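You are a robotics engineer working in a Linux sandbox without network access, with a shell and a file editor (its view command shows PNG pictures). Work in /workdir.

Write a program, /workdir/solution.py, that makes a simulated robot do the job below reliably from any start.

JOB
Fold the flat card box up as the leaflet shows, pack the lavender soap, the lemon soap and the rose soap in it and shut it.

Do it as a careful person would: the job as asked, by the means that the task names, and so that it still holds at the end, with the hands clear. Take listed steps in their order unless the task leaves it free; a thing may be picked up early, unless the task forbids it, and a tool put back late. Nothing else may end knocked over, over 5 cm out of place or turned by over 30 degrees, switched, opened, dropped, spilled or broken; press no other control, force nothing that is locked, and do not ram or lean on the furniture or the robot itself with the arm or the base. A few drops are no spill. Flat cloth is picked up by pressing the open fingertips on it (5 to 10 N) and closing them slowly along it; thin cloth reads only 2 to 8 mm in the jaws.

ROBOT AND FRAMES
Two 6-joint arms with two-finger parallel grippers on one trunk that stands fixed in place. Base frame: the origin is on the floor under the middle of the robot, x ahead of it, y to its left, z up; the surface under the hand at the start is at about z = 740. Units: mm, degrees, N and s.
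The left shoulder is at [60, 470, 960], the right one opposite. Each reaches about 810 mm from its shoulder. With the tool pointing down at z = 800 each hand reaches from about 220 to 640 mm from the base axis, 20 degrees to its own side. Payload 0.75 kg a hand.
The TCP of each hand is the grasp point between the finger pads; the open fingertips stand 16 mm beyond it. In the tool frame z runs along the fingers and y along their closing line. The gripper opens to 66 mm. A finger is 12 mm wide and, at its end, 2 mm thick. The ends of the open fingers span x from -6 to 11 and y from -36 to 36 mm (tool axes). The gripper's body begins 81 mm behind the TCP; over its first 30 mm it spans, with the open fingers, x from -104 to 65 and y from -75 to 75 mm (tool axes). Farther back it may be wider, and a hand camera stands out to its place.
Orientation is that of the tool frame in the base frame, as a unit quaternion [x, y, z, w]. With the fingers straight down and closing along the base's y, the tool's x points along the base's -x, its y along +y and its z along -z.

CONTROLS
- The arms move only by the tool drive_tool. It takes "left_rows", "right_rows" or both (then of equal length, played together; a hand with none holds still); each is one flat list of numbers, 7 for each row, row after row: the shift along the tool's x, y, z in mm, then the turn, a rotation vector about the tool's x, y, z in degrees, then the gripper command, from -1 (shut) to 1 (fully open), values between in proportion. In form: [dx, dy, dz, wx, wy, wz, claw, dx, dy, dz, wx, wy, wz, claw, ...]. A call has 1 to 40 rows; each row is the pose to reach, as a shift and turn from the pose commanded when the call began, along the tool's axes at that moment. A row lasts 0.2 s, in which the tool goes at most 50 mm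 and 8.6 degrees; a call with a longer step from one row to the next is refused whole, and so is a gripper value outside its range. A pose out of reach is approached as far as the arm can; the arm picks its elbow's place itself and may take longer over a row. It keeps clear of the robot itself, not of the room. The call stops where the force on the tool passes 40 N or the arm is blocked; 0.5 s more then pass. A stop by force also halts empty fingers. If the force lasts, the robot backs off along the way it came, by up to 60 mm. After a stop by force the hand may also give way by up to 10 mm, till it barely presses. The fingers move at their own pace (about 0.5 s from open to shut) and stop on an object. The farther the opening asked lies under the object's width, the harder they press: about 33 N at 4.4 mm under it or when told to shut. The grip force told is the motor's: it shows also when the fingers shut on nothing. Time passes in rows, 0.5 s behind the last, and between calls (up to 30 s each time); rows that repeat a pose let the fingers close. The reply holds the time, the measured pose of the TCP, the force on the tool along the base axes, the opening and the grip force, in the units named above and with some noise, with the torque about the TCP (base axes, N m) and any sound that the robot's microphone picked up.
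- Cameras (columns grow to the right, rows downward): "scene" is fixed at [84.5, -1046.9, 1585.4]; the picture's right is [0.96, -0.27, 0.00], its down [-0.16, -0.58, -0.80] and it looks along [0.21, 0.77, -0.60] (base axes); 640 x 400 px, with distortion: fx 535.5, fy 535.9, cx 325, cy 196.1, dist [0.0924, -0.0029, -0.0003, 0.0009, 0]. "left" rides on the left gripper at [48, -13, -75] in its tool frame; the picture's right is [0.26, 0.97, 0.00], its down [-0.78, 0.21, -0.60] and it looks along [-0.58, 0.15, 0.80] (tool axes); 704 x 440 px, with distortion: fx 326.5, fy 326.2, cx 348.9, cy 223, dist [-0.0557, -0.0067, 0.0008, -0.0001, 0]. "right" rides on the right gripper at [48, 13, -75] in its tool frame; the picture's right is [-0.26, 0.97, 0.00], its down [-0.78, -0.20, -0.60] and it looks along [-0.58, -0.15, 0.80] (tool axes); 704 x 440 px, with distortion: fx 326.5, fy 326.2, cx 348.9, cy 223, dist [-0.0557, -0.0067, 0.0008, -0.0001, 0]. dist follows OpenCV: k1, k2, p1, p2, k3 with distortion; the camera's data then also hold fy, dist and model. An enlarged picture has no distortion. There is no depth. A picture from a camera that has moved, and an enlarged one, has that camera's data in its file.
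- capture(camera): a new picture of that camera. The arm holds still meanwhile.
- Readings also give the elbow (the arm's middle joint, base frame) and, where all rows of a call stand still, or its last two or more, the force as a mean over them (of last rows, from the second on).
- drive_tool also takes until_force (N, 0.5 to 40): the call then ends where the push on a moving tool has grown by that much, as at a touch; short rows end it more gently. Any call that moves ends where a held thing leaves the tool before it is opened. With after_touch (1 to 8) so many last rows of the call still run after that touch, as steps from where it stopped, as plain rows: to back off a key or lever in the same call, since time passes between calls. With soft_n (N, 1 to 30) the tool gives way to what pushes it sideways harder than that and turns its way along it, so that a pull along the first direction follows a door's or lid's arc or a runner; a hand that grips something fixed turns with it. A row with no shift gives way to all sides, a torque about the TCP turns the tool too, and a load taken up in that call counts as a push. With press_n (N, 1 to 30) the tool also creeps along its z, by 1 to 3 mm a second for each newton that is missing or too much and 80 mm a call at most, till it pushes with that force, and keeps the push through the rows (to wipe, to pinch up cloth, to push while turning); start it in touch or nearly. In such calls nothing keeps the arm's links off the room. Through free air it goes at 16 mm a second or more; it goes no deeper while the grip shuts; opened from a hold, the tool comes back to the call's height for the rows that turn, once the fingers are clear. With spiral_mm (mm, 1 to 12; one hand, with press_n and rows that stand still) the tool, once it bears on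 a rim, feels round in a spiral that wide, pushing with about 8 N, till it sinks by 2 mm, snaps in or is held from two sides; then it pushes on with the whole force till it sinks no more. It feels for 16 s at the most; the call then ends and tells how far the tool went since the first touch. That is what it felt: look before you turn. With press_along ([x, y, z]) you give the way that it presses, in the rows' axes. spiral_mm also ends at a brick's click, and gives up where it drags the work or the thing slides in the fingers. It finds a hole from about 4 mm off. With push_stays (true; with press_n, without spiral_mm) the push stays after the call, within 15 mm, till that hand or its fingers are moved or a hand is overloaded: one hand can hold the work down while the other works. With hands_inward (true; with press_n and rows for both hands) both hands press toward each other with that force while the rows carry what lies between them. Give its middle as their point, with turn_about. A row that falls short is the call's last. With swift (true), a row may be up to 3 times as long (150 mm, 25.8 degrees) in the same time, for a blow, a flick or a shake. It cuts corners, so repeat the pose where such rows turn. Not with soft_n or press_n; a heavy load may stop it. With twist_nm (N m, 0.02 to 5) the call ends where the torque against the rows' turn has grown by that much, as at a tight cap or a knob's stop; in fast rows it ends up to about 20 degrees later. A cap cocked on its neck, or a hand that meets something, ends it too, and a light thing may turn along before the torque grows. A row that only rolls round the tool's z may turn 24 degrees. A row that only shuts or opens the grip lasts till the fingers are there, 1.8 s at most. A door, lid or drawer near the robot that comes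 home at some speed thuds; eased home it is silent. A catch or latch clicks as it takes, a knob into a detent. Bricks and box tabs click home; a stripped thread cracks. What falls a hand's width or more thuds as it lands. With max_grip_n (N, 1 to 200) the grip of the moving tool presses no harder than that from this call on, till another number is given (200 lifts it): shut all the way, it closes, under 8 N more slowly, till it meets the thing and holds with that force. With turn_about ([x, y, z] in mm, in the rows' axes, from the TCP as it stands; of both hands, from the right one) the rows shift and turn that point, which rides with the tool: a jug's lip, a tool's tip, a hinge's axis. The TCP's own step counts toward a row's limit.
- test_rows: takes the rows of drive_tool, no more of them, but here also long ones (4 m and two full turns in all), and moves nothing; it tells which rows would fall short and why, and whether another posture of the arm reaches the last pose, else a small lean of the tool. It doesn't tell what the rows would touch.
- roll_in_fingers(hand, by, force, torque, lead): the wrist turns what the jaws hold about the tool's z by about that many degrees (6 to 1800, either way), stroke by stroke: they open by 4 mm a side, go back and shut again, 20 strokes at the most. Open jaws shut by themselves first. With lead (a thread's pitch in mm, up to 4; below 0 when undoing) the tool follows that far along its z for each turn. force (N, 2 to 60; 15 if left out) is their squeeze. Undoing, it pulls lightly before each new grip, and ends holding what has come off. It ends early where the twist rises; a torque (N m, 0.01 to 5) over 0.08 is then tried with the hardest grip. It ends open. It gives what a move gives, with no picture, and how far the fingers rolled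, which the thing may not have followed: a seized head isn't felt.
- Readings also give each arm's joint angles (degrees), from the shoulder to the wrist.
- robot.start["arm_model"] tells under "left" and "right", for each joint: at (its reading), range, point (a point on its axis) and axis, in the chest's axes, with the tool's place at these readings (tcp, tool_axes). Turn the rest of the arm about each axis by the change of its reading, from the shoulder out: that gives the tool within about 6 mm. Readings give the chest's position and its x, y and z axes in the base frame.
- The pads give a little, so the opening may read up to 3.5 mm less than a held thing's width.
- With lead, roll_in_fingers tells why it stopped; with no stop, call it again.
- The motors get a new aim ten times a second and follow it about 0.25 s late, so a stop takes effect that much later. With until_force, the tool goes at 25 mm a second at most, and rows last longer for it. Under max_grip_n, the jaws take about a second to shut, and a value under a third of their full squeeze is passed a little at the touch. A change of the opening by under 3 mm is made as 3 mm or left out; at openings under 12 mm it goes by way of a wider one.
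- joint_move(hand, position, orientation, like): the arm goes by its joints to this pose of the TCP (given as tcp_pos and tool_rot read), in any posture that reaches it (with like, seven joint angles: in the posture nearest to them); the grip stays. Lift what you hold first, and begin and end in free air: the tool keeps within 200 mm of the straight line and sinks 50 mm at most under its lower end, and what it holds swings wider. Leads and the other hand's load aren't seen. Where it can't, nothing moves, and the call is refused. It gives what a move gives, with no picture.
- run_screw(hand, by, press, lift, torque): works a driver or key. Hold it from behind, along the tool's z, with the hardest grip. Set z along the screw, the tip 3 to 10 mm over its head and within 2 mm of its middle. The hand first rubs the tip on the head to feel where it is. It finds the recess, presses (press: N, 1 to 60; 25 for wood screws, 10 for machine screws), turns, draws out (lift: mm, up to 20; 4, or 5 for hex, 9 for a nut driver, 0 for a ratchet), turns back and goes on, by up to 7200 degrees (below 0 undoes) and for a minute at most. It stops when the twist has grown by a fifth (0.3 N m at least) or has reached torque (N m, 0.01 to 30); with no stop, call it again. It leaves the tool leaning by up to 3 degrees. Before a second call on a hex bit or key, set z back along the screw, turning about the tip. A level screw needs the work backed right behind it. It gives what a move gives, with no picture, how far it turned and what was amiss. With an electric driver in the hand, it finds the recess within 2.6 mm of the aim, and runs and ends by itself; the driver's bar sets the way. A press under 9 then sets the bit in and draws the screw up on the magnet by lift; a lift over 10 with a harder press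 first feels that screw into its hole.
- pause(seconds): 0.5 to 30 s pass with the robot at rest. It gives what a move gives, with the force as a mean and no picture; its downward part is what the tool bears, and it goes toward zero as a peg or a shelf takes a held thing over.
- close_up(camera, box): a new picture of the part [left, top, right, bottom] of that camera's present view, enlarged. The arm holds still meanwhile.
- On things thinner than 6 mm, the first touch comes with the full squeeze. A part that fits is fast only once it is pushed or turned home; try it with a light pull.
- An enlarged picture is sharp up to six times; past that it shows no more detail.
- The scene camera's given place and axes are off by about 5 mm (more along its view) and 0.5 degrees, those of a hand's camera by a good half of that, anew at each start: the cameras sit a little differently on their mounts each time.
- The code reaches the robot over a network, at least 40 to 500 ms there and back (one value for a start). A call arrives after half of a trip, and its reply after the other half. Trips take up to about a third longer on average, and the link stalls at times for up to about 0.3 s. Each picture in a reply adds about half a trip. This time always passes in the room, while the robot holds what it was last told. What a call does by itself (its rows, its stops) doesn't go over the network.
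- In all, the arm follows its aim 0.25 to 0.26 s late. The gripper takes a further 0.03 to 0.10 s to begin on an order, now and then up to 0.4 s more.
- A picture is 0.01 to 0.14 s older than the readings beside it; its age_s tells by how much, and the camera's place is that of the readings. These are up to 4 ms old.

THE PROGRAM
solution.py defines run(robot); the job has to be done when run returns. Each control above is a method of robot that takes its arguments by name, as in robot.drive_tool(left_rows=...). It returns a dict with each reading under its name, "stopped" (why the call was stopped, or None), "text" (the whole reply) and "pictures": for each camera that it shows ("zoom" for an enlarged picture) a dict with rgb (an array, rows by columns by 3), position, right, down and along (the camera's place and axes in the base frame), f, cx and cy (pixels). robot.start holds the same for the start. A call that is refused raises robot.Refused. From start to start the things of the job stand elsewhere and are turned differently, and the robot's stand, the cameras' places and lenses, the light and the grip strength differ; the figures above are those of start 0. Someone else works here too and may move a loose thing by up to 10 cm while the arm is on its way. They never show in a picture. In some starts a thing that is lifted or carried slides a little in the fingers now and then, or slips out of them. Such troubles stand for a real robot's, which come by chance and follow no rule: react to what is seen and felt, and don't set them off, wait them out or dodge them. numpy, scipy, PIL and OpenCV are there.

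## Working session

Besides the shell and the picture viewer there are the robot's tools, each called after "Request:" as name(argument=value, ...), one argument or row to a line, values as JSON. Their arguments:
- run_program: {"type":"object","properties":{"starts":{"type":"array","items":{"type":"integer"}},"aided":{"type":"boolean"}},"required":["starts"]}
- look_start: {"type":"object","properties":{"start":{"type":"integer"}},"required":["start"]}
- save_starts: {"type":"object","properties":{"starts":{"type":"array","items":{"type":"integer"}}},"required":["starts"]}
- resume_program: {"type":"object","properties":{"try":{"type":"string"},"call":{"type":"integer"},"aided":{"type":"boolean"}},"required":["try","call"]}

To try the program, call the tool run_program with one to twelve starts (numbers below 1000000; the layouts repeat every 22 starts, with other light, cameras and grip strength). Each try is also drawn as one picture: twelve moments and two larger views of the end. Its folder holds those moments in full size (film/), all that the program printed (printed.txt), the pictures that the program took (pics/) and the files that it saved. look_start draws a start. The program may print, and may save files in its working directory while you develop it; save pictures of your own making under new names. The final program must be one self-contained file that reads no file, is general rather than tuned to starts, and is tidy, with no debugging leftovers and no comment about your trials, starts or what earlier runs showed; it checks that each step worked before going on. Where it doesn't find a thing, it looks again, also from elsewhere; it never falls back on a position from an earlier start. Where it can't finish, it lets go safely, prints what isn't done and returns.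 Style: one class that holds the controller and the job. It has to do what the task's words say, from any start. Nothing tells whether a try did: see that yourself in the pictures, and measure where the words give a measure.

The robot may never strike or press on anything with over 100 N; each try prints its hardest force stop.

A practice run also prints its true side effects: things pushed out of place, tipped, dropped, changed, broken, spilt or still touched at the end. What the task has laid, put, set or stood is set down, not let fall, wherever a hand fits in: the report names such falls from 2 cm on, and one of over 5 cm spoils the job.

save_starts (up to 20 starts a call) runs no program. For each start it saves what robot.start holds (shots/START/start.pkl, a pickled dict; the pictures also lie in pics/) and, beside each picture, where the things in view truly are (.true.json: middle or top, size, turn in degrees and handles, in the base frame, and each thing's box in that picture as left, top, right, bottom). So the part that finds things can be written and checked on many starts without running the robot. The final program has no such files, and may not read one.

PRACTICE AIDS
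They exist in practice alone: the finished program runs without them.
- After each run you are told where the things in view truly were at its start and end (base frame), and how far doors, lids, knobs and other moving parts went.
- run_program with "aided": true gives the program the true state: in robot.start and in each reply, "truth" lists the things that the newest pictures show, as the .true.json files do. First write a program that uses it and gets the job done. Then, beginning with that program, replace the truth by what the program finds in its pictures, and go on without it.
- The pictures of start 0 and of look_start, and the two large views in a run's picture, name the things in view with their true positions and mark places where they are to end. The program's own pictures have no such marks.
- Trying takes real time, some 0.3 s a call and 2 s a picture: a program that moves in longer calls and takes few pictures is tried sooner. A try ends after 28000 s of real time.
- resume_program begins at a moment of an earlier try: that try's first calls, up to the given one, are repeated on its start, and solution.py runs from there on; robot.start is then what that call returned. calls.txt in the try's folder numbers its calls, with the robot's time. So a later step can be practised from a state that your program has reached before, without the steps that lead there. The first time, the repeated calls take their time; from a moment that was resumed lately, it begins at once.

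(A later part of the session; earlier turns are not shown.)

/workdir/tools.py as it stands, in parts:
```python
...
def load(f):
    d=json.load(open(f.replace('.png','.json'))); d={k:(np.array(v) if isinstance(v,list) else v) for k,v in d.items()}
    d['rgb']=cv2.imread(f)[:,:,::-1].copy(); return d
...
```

```bash
cd /workdir && cat src/3_vis.py src/4_plan.py
```

```text
    # ------------------------------------------------------------------ seeing

    @staticmethod
    def camera_pose(picture):
        pose = shift(*picture['position'])
        pose[:3, :3] = np.transpose([picture['right'], picture['down'], picture['along']])
        return pose

    @staticmethod
    def lens(picture):
        return np.array([[picture['f'], 0, picture['cx']], [0, picture.get('fy', picture['f']), picture['cy']],
                         [0, 0, 1]])

    def develop(self, picture, pose):
        """Straightens a picture and tells the green table from the tan card, whatever the colour cast."""
        lens = self.lens(picture)
        rgb = cv2.undistort(np.ascontiguousarray(picture['rgb']), lens, np.array(picture.get('dist', np.zeros(5))))
        rgb = cv2.GaussianBlur(rgb.astype(np.float32), (0, 0), .7)
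        red, green, blue = np.moveaxis(rgb, -1, 0)
        warmth, yellowness = (red - green) / (red + green + 1), (green - blue) / (green + blue + 1)
        plain = (yellowness > .045) & (yellowness < .3) & (green > .5 * np.percentile(green, 85))
        warmth -= np.percentile(warmth[plain], 8) if plain.any() else 0
        return View(rgb, lens, pose, warmth, plain & (warmth < .03), plain & (warmth > .04) & (warmth < .22))

    def capture(self, camera):
        picture = self.robot.capture(camera=camera)['pictures'][camera]
        if camera not in HANDS:
            return self.develop(picture, self.camera_pose(picture))
        self.joints[camera] = self.ik(camera, self.camera_pose(picture) @ inv(self.mount0[camera]))
        return self.develop(picture, self.tool(camera) @ self.mount[camera])

    @staticmethod
    def project(lens, pose, points):
        local = apply(inv(pose), points)
        return local[..., :2] / np.maximum(local[..., 2:], 10) * lens.diagonal()[:2] + lens[:2, 2]

    @staticmethod
    def sample(image, pixels):
        return map_coordinates(image.astype(np.float32), [pixels[..., 1], pixels[..., 0]], order=1)

    def from_above(self, view, image):
        """An image of a view, laid on the map of the table."""
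        return self.sample(image, self.project(view.lens, view.pose, MAP.reshape(-1, 3))).reshape(MAP.shape[:2])

    def footprint(self, box, eye=1e6 * UP):
        """The squares of the map that the card hides from an eye."""
        covered = np.zeros(MAP.shape[:2], np.uint8)
        for name, frame in self.panel_frames(box).items():
            rays = apply(frame, LOCAL[name]) - eye
            corners = eye + rays * (box[2, 3] - eye[2]) / np.minimum(rays[:, 2:], -30)
            cv2.fillPoly(covered, [np.round((corners - MAP[0, 0])[:, 1::-1] / CELL * 16).astype(np.int32)], 1, shift=4)
        return covered > 0

    def find_card(self, views, headings):
        """The pose in which the card's outline best parts card from table in these views, and how well."""
        seen = sum(self.from_above(v, v.card) - self.from_above(v, v.table) for v in views).clip(-1, 1)
        middle, half, found = np.array(MAP.shape[:2]) // 2, 85, []
        eye = views[0].pose[:3, 3] - self.box[:3, 3] + MAP[tuple(middle)]
        for turn in headings:
            depth = distance_map(~self.footprint(shift(*MAP[tuple(middle)]) @ rz(turn), eye))
            depth = depth[middle[0] - half:middle[0] + half + 1, middle[1] - half:middle[1] + half + 1]
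            pattern = np.where(abs(depth) < 35, np.sign(depth), .1 * (depth > 0))
            score = cv2.filter2D(seen, -1, pattern, borderType=cv2.BORDER_CONSTANT) / abs(pattern).sum()
            best = np.unravel_index(score.argmax(), score.shape)
            found.append((score[best], turn, *MAP[best][:2]))
        score, turn, x, y = max(found)
        return shift(x, y, self.box[2, 3]) @ rz(turn), score

    def rim(self, frames, points=RIM_POINT, chosen=slice(None)):
        """Points given in the frames of the rim's panels, in the base frame."""
        return apply(np.array(list(frames.values()))[RIM_PANEL[chosen]], points[:, None])[:, 0]

    def silhouette(self, view, frames):
        """The rim's samples on the card's silhouette: numbers, points, pixels and outward normals."""
        def pixels(points):
            return self.project(view.lens, view.pose, self.rim(frames, points))

        middle, face = pixels(RIM_POINT), np.array([0, 0, CARD / 2])
        normals = unit((pixels(RIM_POINT + RIM_ALONG) - middle)[:, ::-1] * [1, -1])
        normals *= np.sign(((pixels(RIM_POINT + RIM_OUT) - middle) * normals).sum(1))[:, None]
        points = RIM_POINT + face * np.sign(((pixels(RIM_POINT + face) - middle) * normals).sum(1))[:, None]
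        covered = np.zeros(view.warmth.shape, np.uint8)
        for name, frame in frames.items():
            corners = self.project(view.lens, view.pose, apply(frame, np.vstack([LOCAL[name] + face,
                                                                                 LOCAL[name] - face])))
            cv2.fillConvexPoly(covered, cv2.convexHull(np.round(corners).astype(np.int32)), 1)
        places = pixels(points)
        free = sum(self.sample(covered, places + step * normals) for step in (3, 6)) == 0
        chosen = np.flatnonzero(free & (places > 0).all(1) & (places < covered.shape[::-1]).all(1))
        return chosen, points[chosen], places[chosen], normals[chosen]

    def borders(self, view, frames, reach):
        """Pairs the silhouette's samples with borders of card and table within reach."""
        chosen, points, places, normals = self.silhouette(view, frames)
        steps = np.arange(-reach - 4, reach + 4.1, .5)
        lines = places[:, None] + normals[:, None] * steps[:, None]
        warmth = self.sample(view.warmth, lines)
        drop = (warmth[:, 6:-10] - warmth[:, 10:-6]) * (
            self.sample(view.card, lines[:, :-16]) * self.sample(view.table, lines[:, 16:]) > .5)
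        best, row = drop[:, 1:-1].argmax(1) + 1, np.arange(len(drop))
        before, peak, after = (drop[row, best + k] for k in (-1, 0, 1))
        offsets = steps[best + 8] + np.clip((before - after) / (4 * (before - 2 * peak + after) - 1e-9), -.25, .25)
        good = peak > .015
        return chosen[good], points[good], (places + normals * offsets[:, None])[good], normals[good]

    def fit_card(self, views, box, leeway, hinges=(), reaches=(24, 14, 8, 4, 3)):
        """Fits the box's pose and the hinges whose angles are given to its silhouette in views.

        leeway says how far the pose may stray in each of its six ways.
        Returns the pose, the angles and the number of samples that agree."""
        guess = np.r_[np.zeros(6), [hinges[name] for name in hinges]]
        spread, x, errors = np.r_[leeway, np.full(len(hinges), 15)], guess, np.zeros(0)

        def frames(x):
            return self.panel_frames(box @ to_pose(x[:6]), **dict(zip(hinges, x[6:])))

        def residuals(x):
            placed = frames(x)
            return np.concatenate([((self.project(v.lens, v.pose, self.rim(placed, points, chosen)) - pixels)
                                    * normals).sum(1) for v, (chosen, points, pixels, normals) in zip(views, pairs)])

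        for reach in reaches:
            pairs = [self.borders(view, frames(x), reach) for view in views]
            soft = max(reach / 6, .5)
            x = least_squares(lambda x: np.r_[np.arcsinh(residuals(x) / soft) * 2, (x - guess) / spread * 3], x,
                              loss='cauchy' if reach < 20 else 'linear', f_scale=3, x_scale=spread, max_nfev=12).x
            errors = residuals(x)
        return box @ to_pose(x[:6]), dict(zip(hinges, x[6:])), (abs(errors) < 1.2).sum()

    def viewpoints(self, hand, points, near=210, far=330, count=2000):
        """Free postures in which a hand's camera faces points, and the share of them that each sees."""
        middle, uniform, other = points.mean(0), self.random.uniform, OTHER[hand]
        poses = pointing(heading(middle - SHOULDER[hand]) + uniform(-75, 75, count), uniform(0, 55, count),
                         uniform(-170, 170, count))
        cameras = poses @ self.mount[hand]
        gaze = unit(cameras[:, :3, 2] - uniform(0, .3, (count, 1)) * cameras[:, :3, 1])
        poses[:, :3, 3] = (middle + uniform(-30, 30, (count, 3)) - gaze * uniform(near, far, (count, 1))
                           - cameras[:, :3, 3])
        q = self.ik(hand, poses)
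        q = q[(self.ease(q) > 8) & (gaze[:, 2] < -.65)]
        q = q[np.minimum(self.clearance(hand, q, OPEN, self.panel_frames()), self.apart(hand, q, OPEN)) > 35]
        cameras, (lens, size) = self.fk(hand, q) @ self.mount[hand], self.optics[hand]
        pixels = self.project(lens, cameras, points)
        seen = ((pixels > 10) & (pixels < np.subtract(size, 10))).all(-1)
        eyes = cameras[:, None, :3, 3]
        rays = points - eyes
        seen &= (eyes + rays * (PLATE_TOP - eyes[..., 2:]) / rays[..., 2:])[..., 0] > PLATE_FRONT
        seen &= points[:, 0] > PLATE_FRONT
        seen &= (pixels[..., 1] < .62 * size[1]) | (abs(pixels[..., 0] / size[0] - .5) < .1)
        own, radii = self.spheres(hand, q, OPEN)
        for centres, sizes in ((own[:, :len(FINGERS)], radii[:len(FINGERS)] + 3),
                               self.spheres(other, self.wanted(other), self.gap[other])):
            along = np.maximum(unit(rays) @ np.swapaxes(centres - eyes, -1, -2), 0)
            seen &= (((centres - eyes) ** 2).sum(-1)[:, None] - along ** 2 > sizes ** 2).all(-1)
        return q, seen.mean(1)

    def outer_rim(self):
        """Some points of the card's silhouette as seen from straight above."""
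        frames = self.panel_frames()
        points = self.rim(frames)
        return points[self.lookup(distance_map(~self.footprint(self.box)), points) < 6][::5]

    def survey(self, hand, count=7):
        """Pictures of the flat blank from postures that differ much: the joints' readings, views and fits."""
        q, share = self.viewpoints(hand, self.outer_rim())
        q = q[share > .7 * share.max(initial=0)]
        if len(q) < count:
            raise Trouble('the blank cannot be seen well enough')
        chosen = [q[q[:, 5].argmin()]]
        while len(chosen) < count:
            chosen.append(q[np.linalg.norm((q[:, None] - chosen) * [2, 1.5, 1, 1, 1, .6], axis=-1).min(1).argmax()])
        found = []
        for posture in sorted(chosen, key=lambda posture: posture[5]):
            self.travel(hand, Way(self.fk(hand, posture), OPEN))
            view = self.capture(hand)
            box, _ = self.find_card([view], heading(self.box[:3, 0]) + np.arange(-12, 13, 3))
            box, _, agreeing = self.fit_card([view], box, [100, 100, 50, 20, 20, 30], reaches=(36, 24, 14, 8, 4, 3, 3))
            if agreeing > 80:
                found.append((hand, self.joints[hand], view, inv(view.pose) @ box))
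        if len(found) < 4:
            raise Trouble('the blank is not where it seemed to be')
        self.park(hand)
        return found

    def calibrate(self, sightings, touches=()):
        """Finds the joints' offsets, the cameras' mounts and the blank's pose that explain what was seen and felt."""
        ahead, start = shift(0, 0, 150), self.box

        def unpack(x):
            self.box = start @ shift(*x[:3]) @ rz(x[3])
            for hand, (offset, mount) in zip(HANDS, x[4:].reshape(2, 2, 6)):
                self.offset[hand], self.mount[hand] = offset, self.mount0[hand] @ to_pose(mount)

        def residuals(x):
            unpack(x)
            errors = [to_vector(inv(self.fk(h, q + self.offset[h]) @ self.mount[h] @ ahead) @ self.box
                                @ inv(sighted) @ ahead) * [2, 2, 2, 8, 8, 8] for h, q, _, sighted in sightings]
            heights = [apply(self.fk(h, q + self.offset[h]), TIP)[2] - self.box[2, 3] - CARD for h, q in touches]
            return np.r_[np.ravel(errors), np.multiply(heights, 5), x[4:] / np.tile([1, 1, 1, 2, 2, 2, 3, 3, 4, .4, .4, .4], 2),
                         (self.box[2, 3] - TABLE) / 3]

        fit = least_squares(residuals, np.zeros(28), loss='soft_l1', f_scale=2)
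        unpack(fit.x)
        return np.median(abs(fit.fun[:6 * len(sightings)]))

    def map_table(self, views):
        """Maps the free top of the table, and the tall white leaflet on it."""
        free, white = self.footprint(self.box), np.zeros(MAP.shape[:2], bool)
        for view in views:
            low, high = view.rgb.min(-1), view.rgb.max(-1)
            free |= self.from_above(view, view.table) > .9
            white |= self.from_above(view, ~view.table & ~view.card & (low > .75 * high)
                                     & (low > .6 * np.percentile(high, 85))) > .5
        free = distance_map(distance_map(free) < 12) < -12
        top = cv2.fillConvexPoly(np.zeros(free.shape, np.uint8),
                                 cv2.convexHull(np.argwhere(free)[:, ::-1].astype(np.int32)), 1) > 0
        self.room = distance_map(~free & ~(top & (MAP[..., 0] < PLATE_FRONT + 15)))
        white = distance_map(distance_map(white & ~free) < 30) < -30
        broad = distance_map(distance_map(white) < -65) < 100
        self.tall = distance_map(broad & ~free & (MAP[..., 0] > PLATE_FRONT + 100) & (distance_map(top) < 120))

    def get_bearings(self):
        """Finds the blank, learns the true places of hands and cameras from it, and maps the table."""
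        views = [self.develop(p, self.camera_pose(p)) for p in [self.robot.start['pictures']['scene']]]
        for hand in HANDS:
            self.settle(hand, self.ik(hand, self.park_pose(hand)))
        views.append(self.capture('scene'))
        self.box, score = self.find_card(views, range(0, 360, 4))
        if score < .3:
            self.box, score = self.find_card(views + [self.capture(hand) for hand in HANDS], range(0, 360, 4))
        self.tall = distance_map((distance_map(self.footprint(self.box)) > 90) & (MAP[..., 0] > PLATE_FRONT + 100))
        sightings = self.survey('right') + self.survey('left')
        error = self.calibrate(sightings)
        if error > 2:
            raise Trouble('the cameras do not agree on where the blank lies')
        views += [view._replace(pose=self.box @ inv(sighted)) for _, _, view, sighted in sightings]
        self.map_table(views)
        self.calibrate(sightings, [(hand, self.touch_floor(hand)) for hand in HANDS])
        return views, sightings, error

    # ------------------------------------------------------------------ choosing how to do a step

    def postures(self, hand, poses, gaps, forces, panels=None, tips=6):
        """For poses in the base frame: the joints' true and commanded angles, and the margin that they leave."""
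        q = self.ik(hand, poses)
        margin = self.ease(q)
        commanded, good = q.copy(), margin > 0
        gaps, forces = np.broadcast_to(gaps, margin.shape), np.broadcast_to(forces, margin.shape + (3,))
        commanded[good] += self.yielding(hand, q[good], forces[good])
        margin[good] = np.min([margin[good], self.ease(commanded[good]) + 15, self.off_robot(hand, commanded[good]),
                               self.clearance(hand, q[good], gaps[good], panels, tips)], axis=0)
        return q, commanded, margin

    def card_room(self, box, **angles):
        """How far the card keeps from the robot's plate and from the things on the table."""
        points = self.rim(self.panel_frames(box, **angles))
        above = np.maximum(points[:, 2] - PLATE_TOP, PLATE_BOTTOM - points[:, 2] + box[2, 3] - TABLE + 4)
        plate = np.maximum(points[:, 0] - PLATE_FRONT, 4 * above)
        beside = np.where(points[:, 2] < box[2, 3] + 40, self.lookup(self.room, points), self.lookup(self.tall, points))
        return min(plate.min(), beside.min() + 8)

    def presses(self, hand, box, spots, count, tilt=50):
        """Random poses within reach, the steepest first, in which shut fingers press on spots of the box's floor."""
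        uniform, tries = self.random.uniform, 8 * count
        points = apply(box, [(x, y, CARD) for x, y in spots])[self.random.integers(len(spots), size=tries)]
        outward = heading(points - SHOULDER[hand])
        sway = uniform(-1, 1, tries) * uniform(60, 180, tries)
        poses = tip_at(points, pointing(outward + sway, uniform(0, tilt, tries), sway + uniform(-180, 180, tries)))
        poses = poses[self.ease(self.ik(hand, poses)) > 8][:count]
        return poses[poses[:, 2, 2].argsort()]

    @staticmethod
    def bracing(force, press=22.):
        """The force with which one hand holds the card against the other's."""
        return np.multiply(force, [-.6, -.6, 0]) - press * UP

    def holds(self, hand, box, spots, keys, moving):
        """Poses in which a hand may hold the card down during keys: poses, margins, true and commanded spheres."""
        poses = self.presses(hand, box, spots, 400)
        if box is self.box and hand in self.holding and min(np.linalg.norm(
                apply(inv(box) @ self.holding[hand], TIP)[:2] - spots, axis=1)) < 22:
            poses = np.concatenate([[self.holding[hand]], poses])
        force = box[:3, :3] @ self.bracing(max((key.force for key in keys), key=np.linalg.norm))
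        q, commanded, margin = self.postures(hand, poses, 0, force, self.panel_frames(box), 10)
        for key in keys[::3]:
            panels = {name: frame for name, frame in self.panel_frames(box, **key.angles).items() if name in moving}
            good = margin > 0
            margin[good] = np.minimum(margin[good], self.clearance(hand, q[good], 0, panels, 10))
        good = margin > 0
        return (inv(box) @ poses[good], margin[good], self.spheres(hand, q[good], 0)[0],
                self.spheres(hand, commanded[good], OPEN)[0])

    def best_plan(self, box, step, enough=10.):
        """The first way of doing a step that leaves enough margin, or else the widest."""
        best, options = Plan(0., None, None, None), step.options
        card = min(self.card_room(box, **key.angles) for key in options[0][0][::2])
        still = {name: frame for name, frame in self.panel_frames(box).items() if name not in step.moving}
        poses, gaps, forces = (np.array([[key[i] for key in keys] for keys, _ in options]) for i in range(3))
        for hand in sorted(HANDS, key=lambda hand: hand in self.holding) if card > 0 else ():
            reached = np.flatnonzero(self.ease(self.ik(hand, box @ poses)).min(1) > best.margin)
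            q, commanded, margins = self.postures(hand, box @ poses[reached], gaps[reached],
                                                  forces[reached] @ box[:3, :3].T, still)
            margins, known = np.minimum(margins.min(1), min(card, enough)), {}
            for i in np.argsort(-margins, kind='stable')[:40]:
                keys, spots = options[reached[i]]
                if margins[i] <= best.margin:
                    break
                if str(spots) not in known:
                    known[str(spots)] = self.holds(OTHER[hand], box, spots, keys, step.moving)
                holds, room, true, pressed = known[str(spots)]
                own, forced = self.spheres(hand, q[i], gaps[reached[i]])[0], self.spheres(hand, commanded[i], OPEN)[0]
                live = np.arange(len(holds))
                room = np.minimum(room, margins[i])
                for k in np.roll(range(len(keys)), 6)[::2]:
                    room[live] = np.min([room[live], self.between(true[live], own[k]) - 6,
                                         self.between(pressed[live], forced[k], links_only=True)], axis=0)
                    live = live[room[live] > best.margin]
                if len(live):
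                    pick = live[room[live].argmax()]
                    best = Plan(room[pick], hand, keys, holds[pick])
            if best.margin >= enough:
                break
        return best

    # ------------------------------------------------------------------ working on the card

    def press(self, poses, force=22., gap=0.):
        """Sets hands down in poses given in the box's frame, and presses."""
        poses = {hand: self.box @ pose for hand, pose in poses.items()}
        for hand, pose in poses.items():
            self.travel(hand, Way(shift(0, 0, 25) @ pose, gap))
        self.move({h: [Way(shift(0, 0, 3) @ pose, gap)] for h, pose in poses.items()})
        self.move({h: [Way(pose, gap, -2 * UP), Way(pose, gap, -force * UP)] for h, pose in poses.items()}, speed=15)
        self.holding.update(poses)

    def let_go(self, *hands):
        """Lifts hands that press on the card."""
        hands = [hand for hand in hands or HANDS if self.holding.pop(hand, None) is not None]
        if hands:
            self.move({h: [Way(self.tool(h), self.gap[h]), Way(shift(0, 0, 25) @ self.tool(h), self.gap[h])]
                       for h in hands})

    def touch_floor(self, hand):
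        """The joints' readings with the fingertips resting on the box's floor."""
        poses = self.presses(hand, self.box, [(30, 0), (30, 50), (-30, 50)], 400, tilt=35)
        margin = self.postures(hand, poses, 0, np.zeros(3), tips=10)[2] - 200 * poses[:, 2, 2]
        self.press({hand: inv(self.box) @ poses[margin.argmax()]}, force=6)
        joints = self.joints[hand]
        self.let_go()
        self.park(hand)
        return joints

    def follow(self, hand, keys, limit=8.):
        """Takes a hand through keys while the other braces the card; returns the lag at each tracked key."""
        other, turn, extra, lags, pending = OTHER[hand], self.box[:3, :3], 0., [], []
        for key, following in zip(keys, keys[1:] + [None]):
            if not key.speed:
                self.read(self.robot.pause(seconds=4))
                continue
            track = np.zeros(3) if key.track is None else turn @ key.track
            pending.append(Way(self.box @ key.pose, key.gap, turn @ key.force + extra * track))
            if key.track is None and following and following.speed == key.speed:
                continue
            paths = {hand: pending}
            if other in self.holding:
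                paths[other] = [Way(self.holding[other], self.gap[other], self.bracing(way.force)) for way in pending]
            self.move(paths, speed=key.speed)
            if key.track is not None:
                q, tip = self.wanted(hand), apply(pending[-1].pose, TIP)
                give = (apply(self.fk(hand, q + self.yielding(hand, q, track)), TIP) - tip) @ track
                lags.append((tip - apply(self.tool(hand), TIP)) @ track)
                extra = np.clip(extra + .8 * lags[-1] / give, -limit / 4, limit)
            self.note(hand, key, extra)
            pending = []
        return lags

    def note(self, hand, key, extra):
        pass

    def perform(self, plan, look=True):
        other = OTHER[plan.hand]
        self.let_go(plan.hand)
        if other not in self.holding or abs(self.holding[other] - self.box @ plan.hold).max() > .01:
            self.let_go(other)
            if self.apart(other, self.ik(other, self.box @ plan.hold), OPEN) < 60:
                self.park(plan.hand)
            self.press({other: plan.hold})
        if look:
            self.look(plan.hand)
        self.travel(plan.hand, Way(self.box @ plan.keys[0].pose, plan.keys[0].gap))
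        return self.follow(plan.hand, plan.keys)

    def view_from(self, hand, points, judge=None, **limits):
        """Takes a free hand to where its camera sees points well, and takes a picture."""
        q, share = self.viewpoints(hand, points, **limits)
        if not len(q):
            raise Trouble('there is no place to look from')
        merit = share - np.linalg.norm((q - self.wanted(hand)) * [2, 2, 1.5, 1, 1, 1], axis=1) / 1200
        if judge:
            merit += judge((self.fk(hand, q) @ self.mount[hand])[:, :3, 3])
        self.travel(hand, Way(self.fk(hand, q[merit.argmax()]), OPEN))
        return self.capture(hand)

    def locate(self, view, hinge=None):
        """Corrects the box's pose, and one hinge's angle, from a view; returns the number of samples that agree."""
        leeway, guesses = [15, 15, .3, .1, .1, 4], [{}]
        if hinge:
            guesses = [{hinge: max(0, self.angles[hinge] + more)} for more in (0, -10, 10, -20, -32, -48, -70, -180)]
        fits = [self.fit_card([view], self.box, leeway, guess, (10, 6, 4, 3)) for guess in guesses]
        self.angles.update(max(fits, key=lambda fit: fit[2])[1])
        found = self.find_card([view], heading(self.box[:3, 0]) + np.arange(-30, 31, 3))[0]
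        fits += [self.fit_card([view], box, leeway, {hinge: self.angles[hinge]} if hinge else {})
                 for box in (self.box, found)]
        box, angles, agreeing = max(fits, key=lambda fit: fit[2])
        self.box = shift(*box[:2, 3], self.box[2, 3]) @ rz(heading(box[:3, 0]))
        self.angles.update(angles)
        return agreeing

    def look(self, hand, hinge=None):
        """Looks at the card with a free hand; a wall is seen from within, so that its edge stands against the table."""
        def from_within(eyes):
            local = apply(inv(self.panel_frames()[hinge]), eyes) - [LENGTH[hinge], 0, 0]
            return -np.maximum(abs(heading(local[:, ::2]) - 28) - 14, 0) / 40

        return self.locate(self.view_from(hand, self.outer_rim(), hinge and from_within), hinge)
```

```bash
cd /workdir && cat src/5_fold.py src/6_move.py; cat devj.py feas.py dry.py solution.py build.sh r.sh ov.py
```

```text
    # ------------------------------------------------------------------ the ways of folding

    def crease(self, name):
        """A panel's hinge in the box's frame."""
        return self.panel_frames(np.eye(4))[PANELS[name].parent] @ LINK[name]

    def round_crease(self, name, along, flip, gap, lean=6., sway=0.):
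        """A maker of keys that put the outer fingertip at an angle and a distance from a level hinge.

        At a flat panel the tool is almost upright and square to the edge; as the panel rises the tool
        takes on the given lean and sway."""
        hinge = self.crease(name)

        def key(angle, radius, push=0., fold=0., speed=60., tracked=False, panel=None):
            share = np.clip((angle - 28) / 70, 0, 1)
            frame = hinge @ ry(-angle)
            orientation = hinge @ rx(share * sway) @ pointing(180, 6 + share * (lean - 6), flip)
            finger = np.sign(orientation[:3, 1] @ hinge[:3, 0])
            return Key(tip_at(apply(frame, [radius, along, -CARD / 2]), orientation, gap, finger), gap,
                       frame[:3, :3] @ [-push, 0, fold], speed, {name: angle if panel is None else panel},
                       frame[:3, 2] if tracked else None)
        return key

    @staticmethod
    def against(key, edge, push):
        """Keys that set a fingertip on the table beside a flat panel and push it against the edge."""
        return [key(0, edge + 6, 0, -3, 30), key(0, edge, push / 4, -4, 20), key(0, edge, push, -5, 20)]

    def prise(self, key, edge, push, angle):
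        """Keys that lift a flat panel's edge by friction until its crease sets and leaves a gap under it."""
        fold, speed = 260 / edge, 12 + edge / 8
        return [key(np.degrees(30 / edge), edge + 14, panel=0), key(np.degrees(6 / edge), edge + 8, panel=0),
                *self.against(key, edge, push), key(0, edge, push, -1, 20),
                key(angle / 4, edge, push, fold / 2, speed), key(angle / 2, edge, push, fold, speed, True),
                key(angle, edge, push, fold, speed, True), key(angle, edge + 8, speed=30),
                key(angle / 2, edge + 10, panel=angle / 2)]

    def side_options(self, name, top):
        """Ways to raise a side wall and bend it past upright."""
        edge, now, options = LENGTH[name], self.angles[name], []
        for (lean, sway), along, flip, gap in product(((6, 0), (6, 20), (6, -20), (28, 0), (24, 20), (24, -20)),
                                                      (0, -40, 40, -76, 76), (90, -90), (36., 62.)):
            key = self.round_crease(name, along, flip, gap, lean, sway)
            keys = [key(now - 20, edge + 40, panel=now), key(now - 20, edge - 4, panel=now)]
            if now < 45:
                keys = self.prise(key, edge, 11., 26.) if now < 5 else [key(25, edge + 20, panel=now)]
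                keys += [*self.against(key, edge, 11.), key(14, edge, 11, 4, 20, True), key(32, edge, 9, 4, 20, True),
                         key(55, edge - 2, 4, 5, 25, True)]
            keys += [key(angle, 40, 0, 6, 50, True) for angle in (*np.linspace(max(now, 78), top, 4), top)]
            keys += [key(top, 40, 0, 6, 0), key(120, 40), key(95, 40), key(65, 42, panel=85), key(65, 85, panel=85)]
            y = apply(self.crease(name), [0, along, 0])[1]
            options.append((keys, [(x * np.sign(PANELS[name].hinge[0]), y) for x in range(-40, 41, 20)]))
        return options

    def twist_options(self, name, top, rest, radius, depth):
        """Ways to pinch a panel from its upper end and turn it about its hinge."""
        hinge, now, options = self.crease(name), self.angles[name], []
        upper = np.sign(hinge[2, 1])
        end = (LOCAL[name][abs(LOCAL[name][:, 0] - radius) < 15, 1] * upper).max()
        for sway, flip in product((0, -12, 12), (0, 180)):
            grip = rz(sway) @ rx(90 * upper) @ rz(flip)

            def key(angle, gap=0., back=0., speed=60.):
                pose = hinge @ ry(-angle) @ tip_at([radius, upper * (end - depth), 0], grip)
                return Key(pose @ shift(0, 0, -back), gap, np.zeros(3), speed, {name: angle})

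            keys = [key(now, 34, depth + 22), key(now, 34), *map(key, np.linspace(now, top, 9)), key(top, speed=0),
                    *map(key, np.linspace(top, rest, 4)[1:]), key(rest, 22), key(rest, 22, depth + 22)]
            options.append((keys, FLOOR_SPOTS))
        return options

    def chain_options(self, name, edge, push, first, alongs):
        """Ways to stand up a wall by the far edge of the panels that hang on it."""
        now, options = self.angles[name], []
        for (lean, sway), along, flip in product(((6, 0), (6, 22), (6, -22), (25, 0), (-15, 0)), alongs, (90, -90)):
            key = self.round_crease(name, along, flip, 46., lean, sway)
            keys = self.prise(key, edge, push, first) if now < 4 else [key(now + 10, edge + 40, panel=now)]
            start = max(max(now, first / 4) - np.degrees(14 / edge), 1)
            keys += [key(start, edge + 10, panel=start)]
            keys += [key(angle, edge - 14 * min(1, angle / 60), push * max(0, 1 - angle / 70), 300 / edge)
                     for angle in np.linspace(start, 92, 8)]
            keys += [key(angle, edge + more, panel=max(angle, 55)) for angle, more in ((70, -14), (50, -14), (50, 35))]
            x = apply(self.crease(name), [0, along, 0])[0]
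            options.append((keys, [(x, y) for y in range(-60, 61, 20)]))
        return options

    def roll_options(self):
        """Ways to roll the inner wall over the upright front wall and pinch it home."""
        hinge, options = self.crease('front wall'), []
        for along, flip, sway in product((-40, 0, 40), (90, -90), (0, -20, 20, -35, 35)):
            orientation = hinge @ rx(sway) @ pointing(180, 0, flip)
            inner = -np.sign(orientation[:3, 1] @ hinge[:3, 0])

            def key(x, z, gap, force=(0, 0), track=None, turn=180, speed=50.):
                angles = {'front wall': 90, 'wall top': turn / 2, 'inner wall': turn / 2}
                return Key(tip_at(apply(hinge, [x, along, z]), orientation, gap, inner), gap,
                           hinge[:3, :3] @ [force[0], 0, force[1]], speed, angles,
                           track and hinge[:3, :3] @ [track[0], 0, track[1]])

            keys = [key(100, 110, 46, turn=0), key(90, 66, 46, turn=0), key(45, 80, 46, (-3, 0), turn=0),
                    key(10, 86, 46, (-5, 0), turn=0)]
            for turn in (30, 60, 90):
                c, s = np.cos(np.radians(turn)), np.sin(np.radians(turn))
                keys.append(key(-3.5 - 38 * s + 3 * c, 48 + 38 * c + 2 * s, 46, (-8 * c, -8 * s), (-c, -s), turn))
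            for turn, down in ((112, 8), (134, 6), (156, 3), (180, 0)):
                c, s = np.cos(np.radians(turn)), np.sin(np.radians(turn))
                x = -7 - 35 * s + 1.5 * c
                keys.append(key(x, 48 + 35 * c + 1.5 * s, 3 - x, (0, -down), (0, -1), turn, 30.))
            keys += [key(-3.5, 13, 0, speed=20.), key(-3.5, 13, 0, speed=0), key(-18.5, 13, 30), key(-18.5, 85, 30)]
            options.append((keys, FLOOR_SPOTS))
        return options

    # ------------------------------------------------------------------ moving the box

    def wall_grips(self):
        """Poses, in the box's frame, in which the jaws take an upright wall from above."""
        return np.array([tip_at(apply(self.crease(name) @ ry(-self.angles[name]), [25, along, 0]),
                                self.crease(name) @ ry(90 - self.angles[name]) @ rx(sway) @ pointing(180, 0, flip))
                         for sway, along, flip, name in product((0, -18, 18, -36, 36), (0, -35, 35, -60, 60), (90, -90),
                                                                ('side+', 'side-'))
                         if abs(self.angles[name] - 90) < 20])

    def way_to(self, goal):
        """A hand and its pose on the card that can take the box to a goal: by a wall, or else by pressing."""
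        boxes, best = [blend(self.box, goal, t) for t in np.linspace(0, 1, 5)], (3., None, None)
        if min(map(self.card_room, boxes[1:])) < min(5, self.card_room(self.box)):
            return None
        grips = self.wall_grips()
        for hand in HANDS:
            poses = grips if len(grips) else inv(self.box) @ self.presses(hand, self.box, [(0, 0)], 200, tilt=20)
            if len(poses):
                margin = np.min([self.postures(hand, box @ poses, 36 * bool(len(grips)), np.zeros(3),
                                               self.panel_frames(box), 14)[2] for box in boxes], axis=0).clip(max=10)
                best = max(best, (margin.max(), hand, poses[margin.argmax()]), key=lambda way: way[0])
        return best[1:] if best[1] else None

    def carry(self, hand, grip, goal):
        """Takes the box to a new place by one of its walls."""
        above = shift(0, 0, 50)
        self.travel(hand, Way(above @ self.box @ grip, 36))
        self.move({hand: [Way(self.box @ grip, 36), Way(self.box @ grip, 0)]})
        self.move({hand: [Way(shift(0, 0, 2) @ blend(self.box, goal, t) @ grip, 0) for t in np.linspace(0, 1, 5)]
                   + [Way(goal @ grip, 0)]}, speed=70, turn=15)
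        self.box = goal
        self.move({hand: [Way(goal @ grip, 30), Way(above @ goal @ grip, 30)]}, speed=40)

    def slide(self, hand, hold, goal, force=12.):
        """Pushes the flat blank to a new place with the fingertips pressed on it."""
        self.press({hand: hold}, force)
        start, pull = apply(self.tool(hand), TIP), np.zeros(3)
        wanted = goal[:3, 3] - self.box[:3, 3]
        for attempt in range(4):
            lag = (start + wanted - apply(self.tool(hand), TIP)) * [1, 1, 0]
            if np.linalg.norm(lag) < 4:
                break
            pull += .3 * force * unit(lag) if attempt == 0 else .15 * lag.clip(-12, 12)
            self.move({hand: [Way(goal @ hold, 0, pull - force * UP)]}, speed=40)
        self.box = shift(*(apply(self.tool(hand), TIP) - start)[:2], 0) @ self.box
        self.let_go()

    def places(self):
        """Poses that the box might be given, those that suit both arms first."""
        now = heading(self.box[:3, 0])
        turns = now + np.arange(-48, 49, 12) if len(self.wall_grips()) else [now]
        found = np.array(list(product(range(250, 470, 15), range(-240, 121, 20), turns)), float)
        effort = (np.linalg.norm((found - [350, -20, 0]) * [1, 1, 2.5], axis=1)
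                  + np.linalg.norm((found - [*self.box[:2, 3], now]) * [1, 1, 2.5], axis=1) / 2)
        return (shift(x, y, self.box[2, 3]) @ rz(turn) for x, y, turn in found[effort.argsort()])

    def arrange(self, step):
        """Plans a step, and first moves the box if the step cannot be done where it lies."""
        for _ in range(3):
            plan = self.best_plan(self.box, step)
            if plan.margin > 3:
                return plan
            found, tried = [], 0
            for goal in self.places():
                if self.card_room(goal) > 12:
                    margin, tried = self.best_plan(goal, step).margin, tried + 1
                    if margin > 4 and (way := self.way_to(goal)):
                        found.append((margin, goal, way))
                    if found and found[-1][0] >= 10 or len(found) > 12 or tried > 400:
                        break
            if not found:
                break
            _, goal, (hand, pose) = max(found, key=lambda option: option[0])
            self.let_go()
            self.park(OTHER[hand])
            (self.carry if len(self.wall_grips()) else self.slide)(hand, pose, goal)
            self.look(hand)
        raise Trouble('there is no place for the box where the hands can work on it')
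from sol import *
import sol, pickle, time, traceback
from dev import Rec
np.set_printoptions(precision=1,suppress=True,linewidth=200)
def short(k): return ''.join(w[0] for w in k.split())
TRUE={'side+':'left side','side-':'right side','front ear+':'left front ear','front ear-':'right front ear','back ear+':'left back ear','back ear-':'right back ear','front wall':'front wall','wall top':'wall top','inner wall':'inner wall','back wall':'back wall','lid':'lid','wing+':'left lid wing','wing-':'right lid wing','flap':'lid flap'}
class Dev(BoxPacker):
    calls=0
    def n(s): return s.calls+len(s.robot.log)-1
    def check(s,name):
        d={k:v for k,v in s.__dict__.items() if k not in('robot','reply')}; d['calls']=s.n(); pickle.dump(d,open(f'{name}.pkl','wb')); print('checkpoint',name,'call',s.n(),'t',s.reply['time_s'])
    @classmethod
    def restore(c,robot,f):
        s=c.__new__(c); s.__dict__.update(pickle.load(open('/workdir/runs/'+f+'.pkl','rb'))); s.robot=robot; s.reply=robot.start; s.scene0=s.__dict__.get('scene0'); return s
    def show(s,r,tag=''):
        t={x['name'].replace('flat card box','').strip():x for x in r.get('truth',[])}; b=t.get('',{})
        s.true={k:v['now'] for k,v in t.items() if 'now' in v}
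        if t: print('  truth',tag,b.get('centre'),b.get('yaw'),b.get('tilt'),{short(k):round(v) for k,v in s.true.items() if abs(v)>.9})
        return t
    def zoom(s,p=(0,0,30),w=450,tag=''):
        cam=s.scene0; C=s.camera_pose(cam); P=apply(s.box,p); u=s.project(s.lens(cam),C,P); r=w/2/apply(inv(C),P)[2]*cam['f']; u=np.clip(u,[r,r*.62],[640-r,400-r*.62])
        return s.show(s.robot.close_up(camera='scene',box=[int(u[0]-r),int(u[1]-r*.62),int(u[0]+r),int(u[1]+r*.62)]),tag)
    def adopt(s):
        for k,v in TRUE.items():
            if v in s.true: s.angles[k]=s.true[v]
    def pose(s): return np.r_[s.box[:3,3],heading(s.box[:3,0])]
    def tip(s,h,tip=TIP): return apply(inv(s.box)@s.tool(h),tip)
    def read(s,r):
        BoxPacker.read(s,r)
        odd=[k for k in r if not k.startswith(('left_','right_','chest','time','text','pictures','stopped','truth','arm_model')) and 'allow a turn' not in k and 'stops so far' not in k]
        if r['stopped'] or odd: print('  !',r['time_s'],r['stopped'],{k:r[k] for k in odd})
    def savemap(s):
        im=np.zeros(MAP.shape[:2]+(3,),np.uint8); im[s.room>0]=(90,160,90); im[s.tall<0]=255; im[s.footprint(s.box)]=(130,180,220); cv2.imwrite('map.png',cv2.resize(im[::-1,::-1],None,fx=2,fy=2,interpolation=0))
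def session(robot,f,ck=None):
    robot=Rec(robot); t0=time.time()
    if ck: j=Dev.restore(robot,ck)
    else: j=Dev(robot); j.scene0={k:v for k,v in robot.start['pictures']['scene'].items() if k!='rgb'}
    try: f(j)
    except Exception: print(traceback.format_exc()[-700:])
    finally: robot.save(); print('end t',j.reply['time_s'],'real',round(time.time()-t0))
def note(s,hand,key,extra):
    d=apply(inv(s.box)@s.tool(hand),TIP)-apply(key.pose,TIP)
    print('   ',{k[:7]:round(v) for k,v in key.angles.items()},'err',d,'extra %.1f'%extra,'F',np.array(s.reply[hand+'_contact_force'])@s.box[:3,:3],'hold',apply(inv(s.box)@s.tool(OTHER[hand]),TIP))
    if getattr(s,'watch',None) and key.angles and int(list(key.angles.values())[0]) in s.watch[2]: s.zoom(*s.watch[:2])
Dev.note=note
def upright(j,h,x,y):
    p=apply(j.box,[x,y,CARD]); return inv(j.box)@tip_at(p,pointing(heading(p-SHOULDER[h]),0,0))
def descr(j,p):
    print('plan',round(p.margin,1),p.hand,'hold',apply(p.hold,TIP),'tilt %.0f'%np.degrees(np.arccos(-p.hold[2,2])),'q',j.ik(p.hand,j.box@p.keys[len(p.keys)//2].pose),j.ik(OTHER[p.hand],j.box@p.hold))
def why(j,box,keys,moving):
    poses,gaps,forces=(np.array(c) for c in list(zip(*keys))[:3]); still={n:f for n,f in j.panel_frames(box).items() if n not in moving}
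    for h in HANDS:
        q=j.ik(h,box@poses); c=q+j.yielding(h,q,forces@box[:3,:3].T); I=lambda a:np.nan_to_num(a,nan=-99).round().astype(int)
        print(h,'ease',I(j.ease(q)),'\n  robot',I(np.minimum(j.off_robot(h,q),j.off_robot(h,c))),'\n  env',I(j.clearance(h,q,gaps,None,6)),'\n  panels',I(j.clearance(h,q,gaps,still,6)),q[4])
def near_zoom(s,hand,P,w=90):
    lens,size=s.optics[hand]; u=s.project(lens,s.tool(hand)@s.mount[hand],P); u=np.clip(u,[w,w*.62],[size[0]-w,size[1]-w*.62])
    return s.show(s.robot.close_up(camera=hand,box=[int(u[0]-w),int(u[1]-w*.62),int(u[0]+w),int(u[1]+w*.62)]))
Dev.near_zoom=near_zoom
def ang(s,name):
    r=s.robot.close_up(camera='scene',box=s.zbox(apply(s.panel_frames()[name],[20,0,0]),260))
    t={x['name'].replace('flat card box','').strip():x for x in r.get('truth',[])}; return t.get(TRUE[name],{}).get('now'),t.get('',{}).get('tilt')
def zbox(s,P,w):
    cam=s.scene0; C=s.camera_pose(cam); u=s.project(s.lens(cam),C,P); r=w/2/apply(inv(C),P)[2]*cam['f']; u=np.clip(u,[r,r*.62],[640-r,400-r*.62]); return [int(u[0]-r),int(u[1]-r*.62),int(u[0]+r),int(u[1]+r*.62)]
Dev.ang=ang; Dev.zbox=zbox
def truth(s,tag='',p=(0,0,30),w=520):
    t=s.zoom(p,w,tag); print('   model',s.pose(),{short(k)+k[-1]:round(v) for k,v in s.angles.items() if abs(v)>.9},'t',s.reply['time_s']); return t
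Dev.truth=truth

def brief(s,hand,key,extra):
    if key.track is None: return
    d=apply(inv(s.box)@s.tool(hand),TIP)-apply(key.pose,TIP)
    print(' %d:%.0f/%.0f/%.0f'%(list(key.angles.values())[-1],-d@key.track,extra,np.linalg.norm(s.reply[hand+'_contact_force'])),end='')
Dev.brief=brief; Dev.full=note; Dev.note=brief
_carry,_slide=Dev.carry,Dev.slide
def carry(s,h,g,goal): print('carry',h,goal[:2,3],heading(goal[:3,0])); _carry(s,h,g,goal)
def slide(s,h,g,goal): print('slide',h,goal[:2,3]); _slide(s,h,g,goal); print(' slid to',s.pose())
Dev.carry,Dev.slide=carry,slide
from devj import *
class R: start={}
def fixmap(j):
    hull=np.zeros(j.room.shape,np.uint8); cv2.fillConvexPoly(hull,cv2.convexHull(np.argwhere(j.room>0)[:,::-1].astype(np.int32)),1)
    j.room=distance_map(~((j.room>0)|((hull>0)&(MAP[...,0]<PLATE_FRONT+15)))); j.tall=distance_map((j.tall<0)&(MAP[...,0]-MAP[...,1]>400)); return j
def load(s):
    j=Dev.restore(R(),f'027_start{s}/cal'); j.holding={}; return fixmap(j)
def fmap(j,f,yaws,xs=range(400,299,-15),ys=range(-150,-226,-15)):
    for x in xs:
        row=[]
        for yaw in yaws:
            t=''
            for y in ys:
                box=shift(x,y,j.box[2,3])@rz(yaw)
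                if j.card_room(box)<8: t+=' #'; continue
                m=f(box); t+=' .' if m<=0 else '%2d'%min(m,9)
            row.append(t)
        yield f'{x:4d}'+' |'.join(row)
def fam(n): return [n,n.replace('side','front ear'),n.replace('side','back ear')]
FRONT=['front wall','wall top','inner wall']; LID=['back wall','lid','wing+','wing-','flap']; EARS=['front ear+','front ear-','back ear+','back ear-']
def steps(j):
    yield 'side+',j.side_options('side+',140),fam('side+'); j.angles['side+']=90
    yield 'side-',j.side_options('side-',140),fam('side-'); j.angles['side-']=90
    for n in EARS: yield n,j.twist_options(n,153,90,33,15),[n,"side"+n[-1]]; j.angles[n]=90
    yield 'front',j.chain_options('front wall',100.8,8,34,(-76,-25,0,25,76)),FRONT; j.angles['front wall']=58
    yield 'roll',j.roll_options(),FRONT+EARS[:2]; j.angles.update(dict.fromkeys(FRONT,90))
    yield 'lid',j.chain_options('back wall',270.1,6,42,(-55,0,55)),LID
def work(a):
    s,k,yaws=a; j=load(s)
    for i,(n,o,mv) in enumerate(steps(j)):
        if i==k: t=time.time(); m=j.best_plan(j.box,Step(o,mv)).margin; return f'{s} {n} here {m:.0f} {time.time()-t:.2f}s\n'+'\n'.join(fmap(j,lambda b:j.best_plan(b,Step(o,mv)).margin,yaws))
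if __name__=='__main__':
    import multiprocessing as mp,sys
    with mp.Pool() as p:
        for t in p.map(work,[(s,int(k),(-45,-35,-25,-15,-5,5) if s!=4 else (-30,-15,0,15)) for s in map(int,sys.argv[1].split(',')) for k in sys.argv[2].split(',')]): print(t)
"""Runs solution.py against a kinematic stand-in, to catch errors before a real try."""
import sys,runpy,os; sys.path.insert(0,'/workdir')
import devj; from devj import *
class Fake:
    Refused=Exception
    def __init__(s): s.start={'time_s':0}; s.t=0; s.j=None
    def reply(s):
        r={'time_s':round(s.t,1),'stopped':None,'pictures':{}}
        for h in HANDS:
            q=s.j.aim[h]; M=s.j.fk(h,q); r[h+'_joint angles']=list(np.insert(q,2,0)); r[h+'_tcp_pos']=M[:3,3]; r[h+'_tool_rot']=Rotation.from_matrix(M[:3,:3]).as_quat(); r[h+'_contact_force']=[0,0,0]; r[h+'_opening']=max(s.j.gap[h],2.5); r[h+'_grip_force']=0
        r['text']=''; return r
    def drive_tool(s,**k): s.t+=.6+.2*max(len(k.get(h+'_rows',[])) for h in HANDS)/7; return s.reply()
    def pause(s,seconds): s.t+=seconds; return s.reply()
    def close_up(s,**k): return {}
    def capture(s,**k): return {}
f=Fake(); old=Dev.restore.__func__
def restore(c,robot,ck):
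    f.j=old(c,robot,ck); f.j.dry=True; return f.j
Dev.restore=classmethod(restore); Dev.look=lambda s,*a,**k:(None,0); Dev.zoom=lambda *a,**k:{}; Dev.check=lambda s,n:None; Dev.note=lambda *a:None; Dev.near_zoom=lambda *a,**k:None
os.chdir('/tmp'); runpy.run_path('/workdir/solution.py')['run'](f)
import sys; sys.path.insert(0,'/workdir')
from feas import *
def job(j):
    for n in EARS: j.angles[n]=-8
    for n in EARS:
        p=j.arrange(Step(j.twist_options(n,153,90,33,15),[n,'side'+n[-1]])); descr(j,p); j.perform(p,look=False); j.angles[n]=90
        print(j.look(p.hand)); j.truth()
    j.check('ears')
def run(robot): session(robot,job,'039_start1/sides')
#!/bin/bash
cd /workdir; cat src/*.py > sol.py; python3 -c "import sol"
#!/bin/bash
# r.sh cols width pattern slice : sheet of the newest run's pictures
d=${D:-$(ls -d /workdir/runs/* | tail -1)}; cd /workdir; python3 -c "
from tools import *
fs=sorted(glob.glob('$d/pics/*${3:-zoom}*.png'))[${4:-:}]
sheet(fs,'s',${1:-4},${2:-440})"
from feas import *
import json,glob
from PIL import Image
def getview(j,f):
    p=json.load(open(f[:-4]+'.json')); p['rgb']=np.array(Image.open(f).convert('RGB')); h=f[:-4].split('_')[-1]
    if h not in HANDS: return j.develop(p,j.camera_pose(p))
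    q=j.ik(h,j.camera_pose(p)@inv(j.mount0[h])); return j.develop(p,j.fk(h,q+j.offset[h])@j.mount[h])
def draw(j,v,box,im=None,col=(255,0,0),**ang):
    im=v.rgb.clip(0,255).astype(np.uint8).copy() if im is None else im
    for n,f in j.panel_frames(box,**ang).items():
        cv2.polylines(im,[np.round(j.project(v.lens,v.pose,apply(f,LOCAL[n]))*16).astype(np.int32)],True,col,1,cv2.LINE_AA,4)
    return im
def masks(v):
    im=np.zeros(v.rgb.shape,np.uint8); im[v.table]=(0,140,0); im[v.card]=(220,170,90); return im
def out(ims,cols=2,scale=1):
    ims=ims+[ims[0]*0]*(-len(ims)%cols); im=np.vstack([np.hstack(ims[i:i+cols]) for i in range(0,len(ims),cols)]); Image.fromarray(cv2.resize(im,None,fx=scale,fy=scale,interpolation=cv2.INTER_AREA)).save('/workdir/v/s.png')
```

```bash
cd /workdir && ls runs | tail -5; ls runs/039_start1 runs/039_start1/film; ls runs/039_start1/pics | tail; cat dev.py tools.py; python3 -c "
import json;print(json.dumps(json.load(open('shots/1/pics/000_scene.true.json')))[:3000])" 2>/dev/null || ls shots/1 shots/1/*
```

```text
035_start1
036_start1
037_start1
038_start1
039_start1
runs/039_start1:
calls.txt
film
film.png
log.pkl
pics
printed.txt
sides.pkl
solution.py

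runs/039_start1/film:
00_124s.png
01_146s.png
02_163s.png
03_185s.png
04_209s.png
05_232s.png
06_273s.png
07_305s.png
08_344s.png
09_385s.png
10_431s.png
11_470s.png
178_right.json
178_right.png
186_right.json
186_right.png
187_zoom.json
187_zoom.png
196_left.json
196_left.png
202_right.json
202_right.png
import pickle, numpy as np
class Rec:
    """Logs every call and reply (without pixels)."""
    def __init__(s, robot):
        s.r=robot; s.log=[('start',{},s.strip(robot.start))]; s.start=robot.start; s.Refused=robot.Refused
    def strip(s,r):
        d={k:v for k,v in r.items() if k!='pictures'}
        d['pictures']={c:{k:v for k,v in p.items() if k!='rgb'} for c,p in (r.get('pictures') or {}).items()}
        return d
    def __getattr__(s,n):
        f=getattr(s.r,n)
        def g(**k):
            r=f(**k); s.log.append((n,k,s.strip(r))); return r
        return g
    def save(s): pickle.dump(s.log,open('log.pkl','wb'))
import json,cv2,numpy as np,pickle,glob
def load(f):
    d=json.load(open(f.replace('.png','.json'))); d={k:(np.array(v) if isinstance(v,list) else v) for k,v in d.items()}
    d['rgb']=cv2.imread(f)[:,:,::-1].copy(); return d
def proj(c,P):
    q=(np.asarray(P,float)-c['position'])@np.array([c['right'],c['down'],c['along']]).T
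    x,y=q[...,0]/q[...,2],q[...,1]/q[...,2]
    if 'dist' in c:
        k1,k2,p1,p2,k3=c['dist']; r=x*x+y*y; g=1+k1*r+k2*r*r+k3*r**3
        x,y=x*g+2*p1*x*y+p2*(r+2*x*x), y*g+p1*(r+2*y*y)+2*p2*x*y
    return np.stack([c['f']*x+c['cx'],c.get('fy',c['f'])*y+c['cy']],-1)
def rect(c,x0,x1,y0,y1,s,z=743):
    # picture: x to the right = -y (base), down = -x
    Y,X=np.meshgrid(np.arange(y1,y0,-1/s),np.arange(x1,x0,-1/s))
    uv=proj(c,np.stack([X,Y,X*0+z],-1)).astype(np.float32)
    return cv2.remap(c['rgb'],uv[...,0],uv[...,1],cv2.INTER_CUBIC)
def save(n,im): cv2.imwrite(f'/workdir/v/{n}.png',im[:,:,::-1])
def sheet(fs,name,cols=4,w=480):
    ims=[]
    for f in fs:
        m=cv2.imread(f) if isinstance(f,str) else np.ascontiguousarray(f[:,:,::-1])
        m=cv2.resize(m,(w,w*5//8),interpolation=cv2.INTER_AREA)
        if isinstance(f,str): cv2.putText(m,f.split('/')[-1][:-4],(4,16),0,.5,(0,0,255),2)
        ims.append(m)
    while len(ims)%cols: ims.append(ims[0]*0)
    cv2.imwrite(f'/workdir/v/{name}.png',np.vstack([np.hstack(ims[i:i+cols]) for i in range(0,len(ims),cols)]))
{"time_s": 0.0, "things": [{"name": "flat card box", "centre": [339.0, -127.0, 741.0], "size": [183.0, 193.0, 3.0], "yaw": 135.0, "tilt": 0, "foot_top_z": [740.0, 743.0], "box": [264, 164, 390, 258]}, {"name": "lavender soap", "centre": [496.0, 158.0, 761.0], "size": [75.0, 46.0, 22.0], "yaw": -131.0, "tilt": 0, "foot_top_z": [750.0, 772.0], "box": [261, 323, 311, 382]}, {"name": "flat card box inside", "top": [338.0, -129.0, 743.0], "size": [156.0, 156.0], "yaw": 135.0}, {"name": "lemon soap", "centre": [553.0, 102.0, 761.0], "size": [75.0, 46.0, 22.0], "yaw": -136.0, "tilt": 0, "foot_top_z": [750.0, 772.0], "box": [215, 302, 268, 358]}, {"name": "rose soap", "centre": [610.0, 46.0, 761.0], "size": [75.0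, 46.0, 22.0], "yaw": -130.0, "tilt": 0, "foot_top_z": [750.0, 772.0], "box": [173, 283, 226, 336]}, {"name": "flat card box left side", "centre": [421.0, -209.0, 741.0], "moves": "turns", "axis": [-0.71, -0.71, 0.0], "pivot": [404.0, -192.0, 741.0], "now": 0.0, "shut_open": [90.0, 0.0], "box": [244, 158, 311, 222]}, {"name": "flat card box left back ear", "centre": [336.0, -294.0, 741.0], "handles": [[315.0, -302.0, 741.0]], "moves": "turns", "axis": [-0.71, 0.71, 0.0], "pivot": [355.0, -276.0, 741.0], "now": 0.0, "shut_open": [90.0, 0.0], "box": [293, 146, 315, 164]}, {"name": "flat card box left front ear", "centre": [507.0, -123.0, 741.0], "handles": [[517.0, -100.0, 741.0]], "moves": "turns", "axis": [0.71, -0.71, 0.0], "pivot": [487.0, -144.0, 741.0], "now": -0.0, "shut_open": [90.0, 0.0], "box": [231, 213, 263, 243]}, {"name": "flat card box back wall", "centre": [254.0, -213.0, 741.0], "moves": "turns", "axis": [-0.71, 0.71, 0.0], "pivot": [271.0, -196.0, 741.0], "now": -0.0, "shut_open": [90.0, 0.0], "box": [312, 158, 400, 192]}, {"name": "flat card box right front ear", "centre": [344.0, 41.0, 741.0], "handles": [[363.0, 54.0, 741.0]], "moves": "turns", "axis": [0.71, -0.71, 0.0], "pivot": [323.0, 21.0, 741.0], "now": -0.0, "shut_open": [90.0, 0.0], "box": [336, 257, 373, 289]}, {"name": "flat card box front wall", "centre": [425.0, -42.0, 741.0], "moves": "turns", "axis": [0.71, -0.71, 0.0], "pivot": [408.0, -59.0, 741.0], "now": -0.0, "shut_open": [90.0, 0.0], "box": [249, 222, 350, 278]}, {"name": "card box leaflet", "centre": [556.0, -477.0, 873.0], "size": [420.0, 193.0, 265.0], "yaw": -126.0, "tilt": 0, "foot_top_z": [740.0, 1005.0], "box": [75, -14, 267, 193]}, {"name": "flat card box left lid wing", "centre": [245.0, -372.0, 741.0], "handles": [[246.0,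 -389.0, 741.0]], "moves": "turns", "axis": [-0.71, -0.71, 0.0], "pivot": [234.0, -356.0, 741.0], "now": 0.0, "shut_open": [90.0, 0.0], "box": [340, 109, 357, 117]}, {"name": "flat card box wall top", "centre": [444.0, -23.0, 741.0], "moves": "turns", "axis": [0.71, -0.71, 0.0], "pivot": [441.0, -25.0, 741.0], "now": -0.0, "shut_open": [90.0, 0.0], "box": [249, 240, 336, 279]}, {"name": "flat card box inner wall", "centre": [463.0, -4.0, 741.0], "handles": [[474.0, 7.0, 741.0]], "m
```

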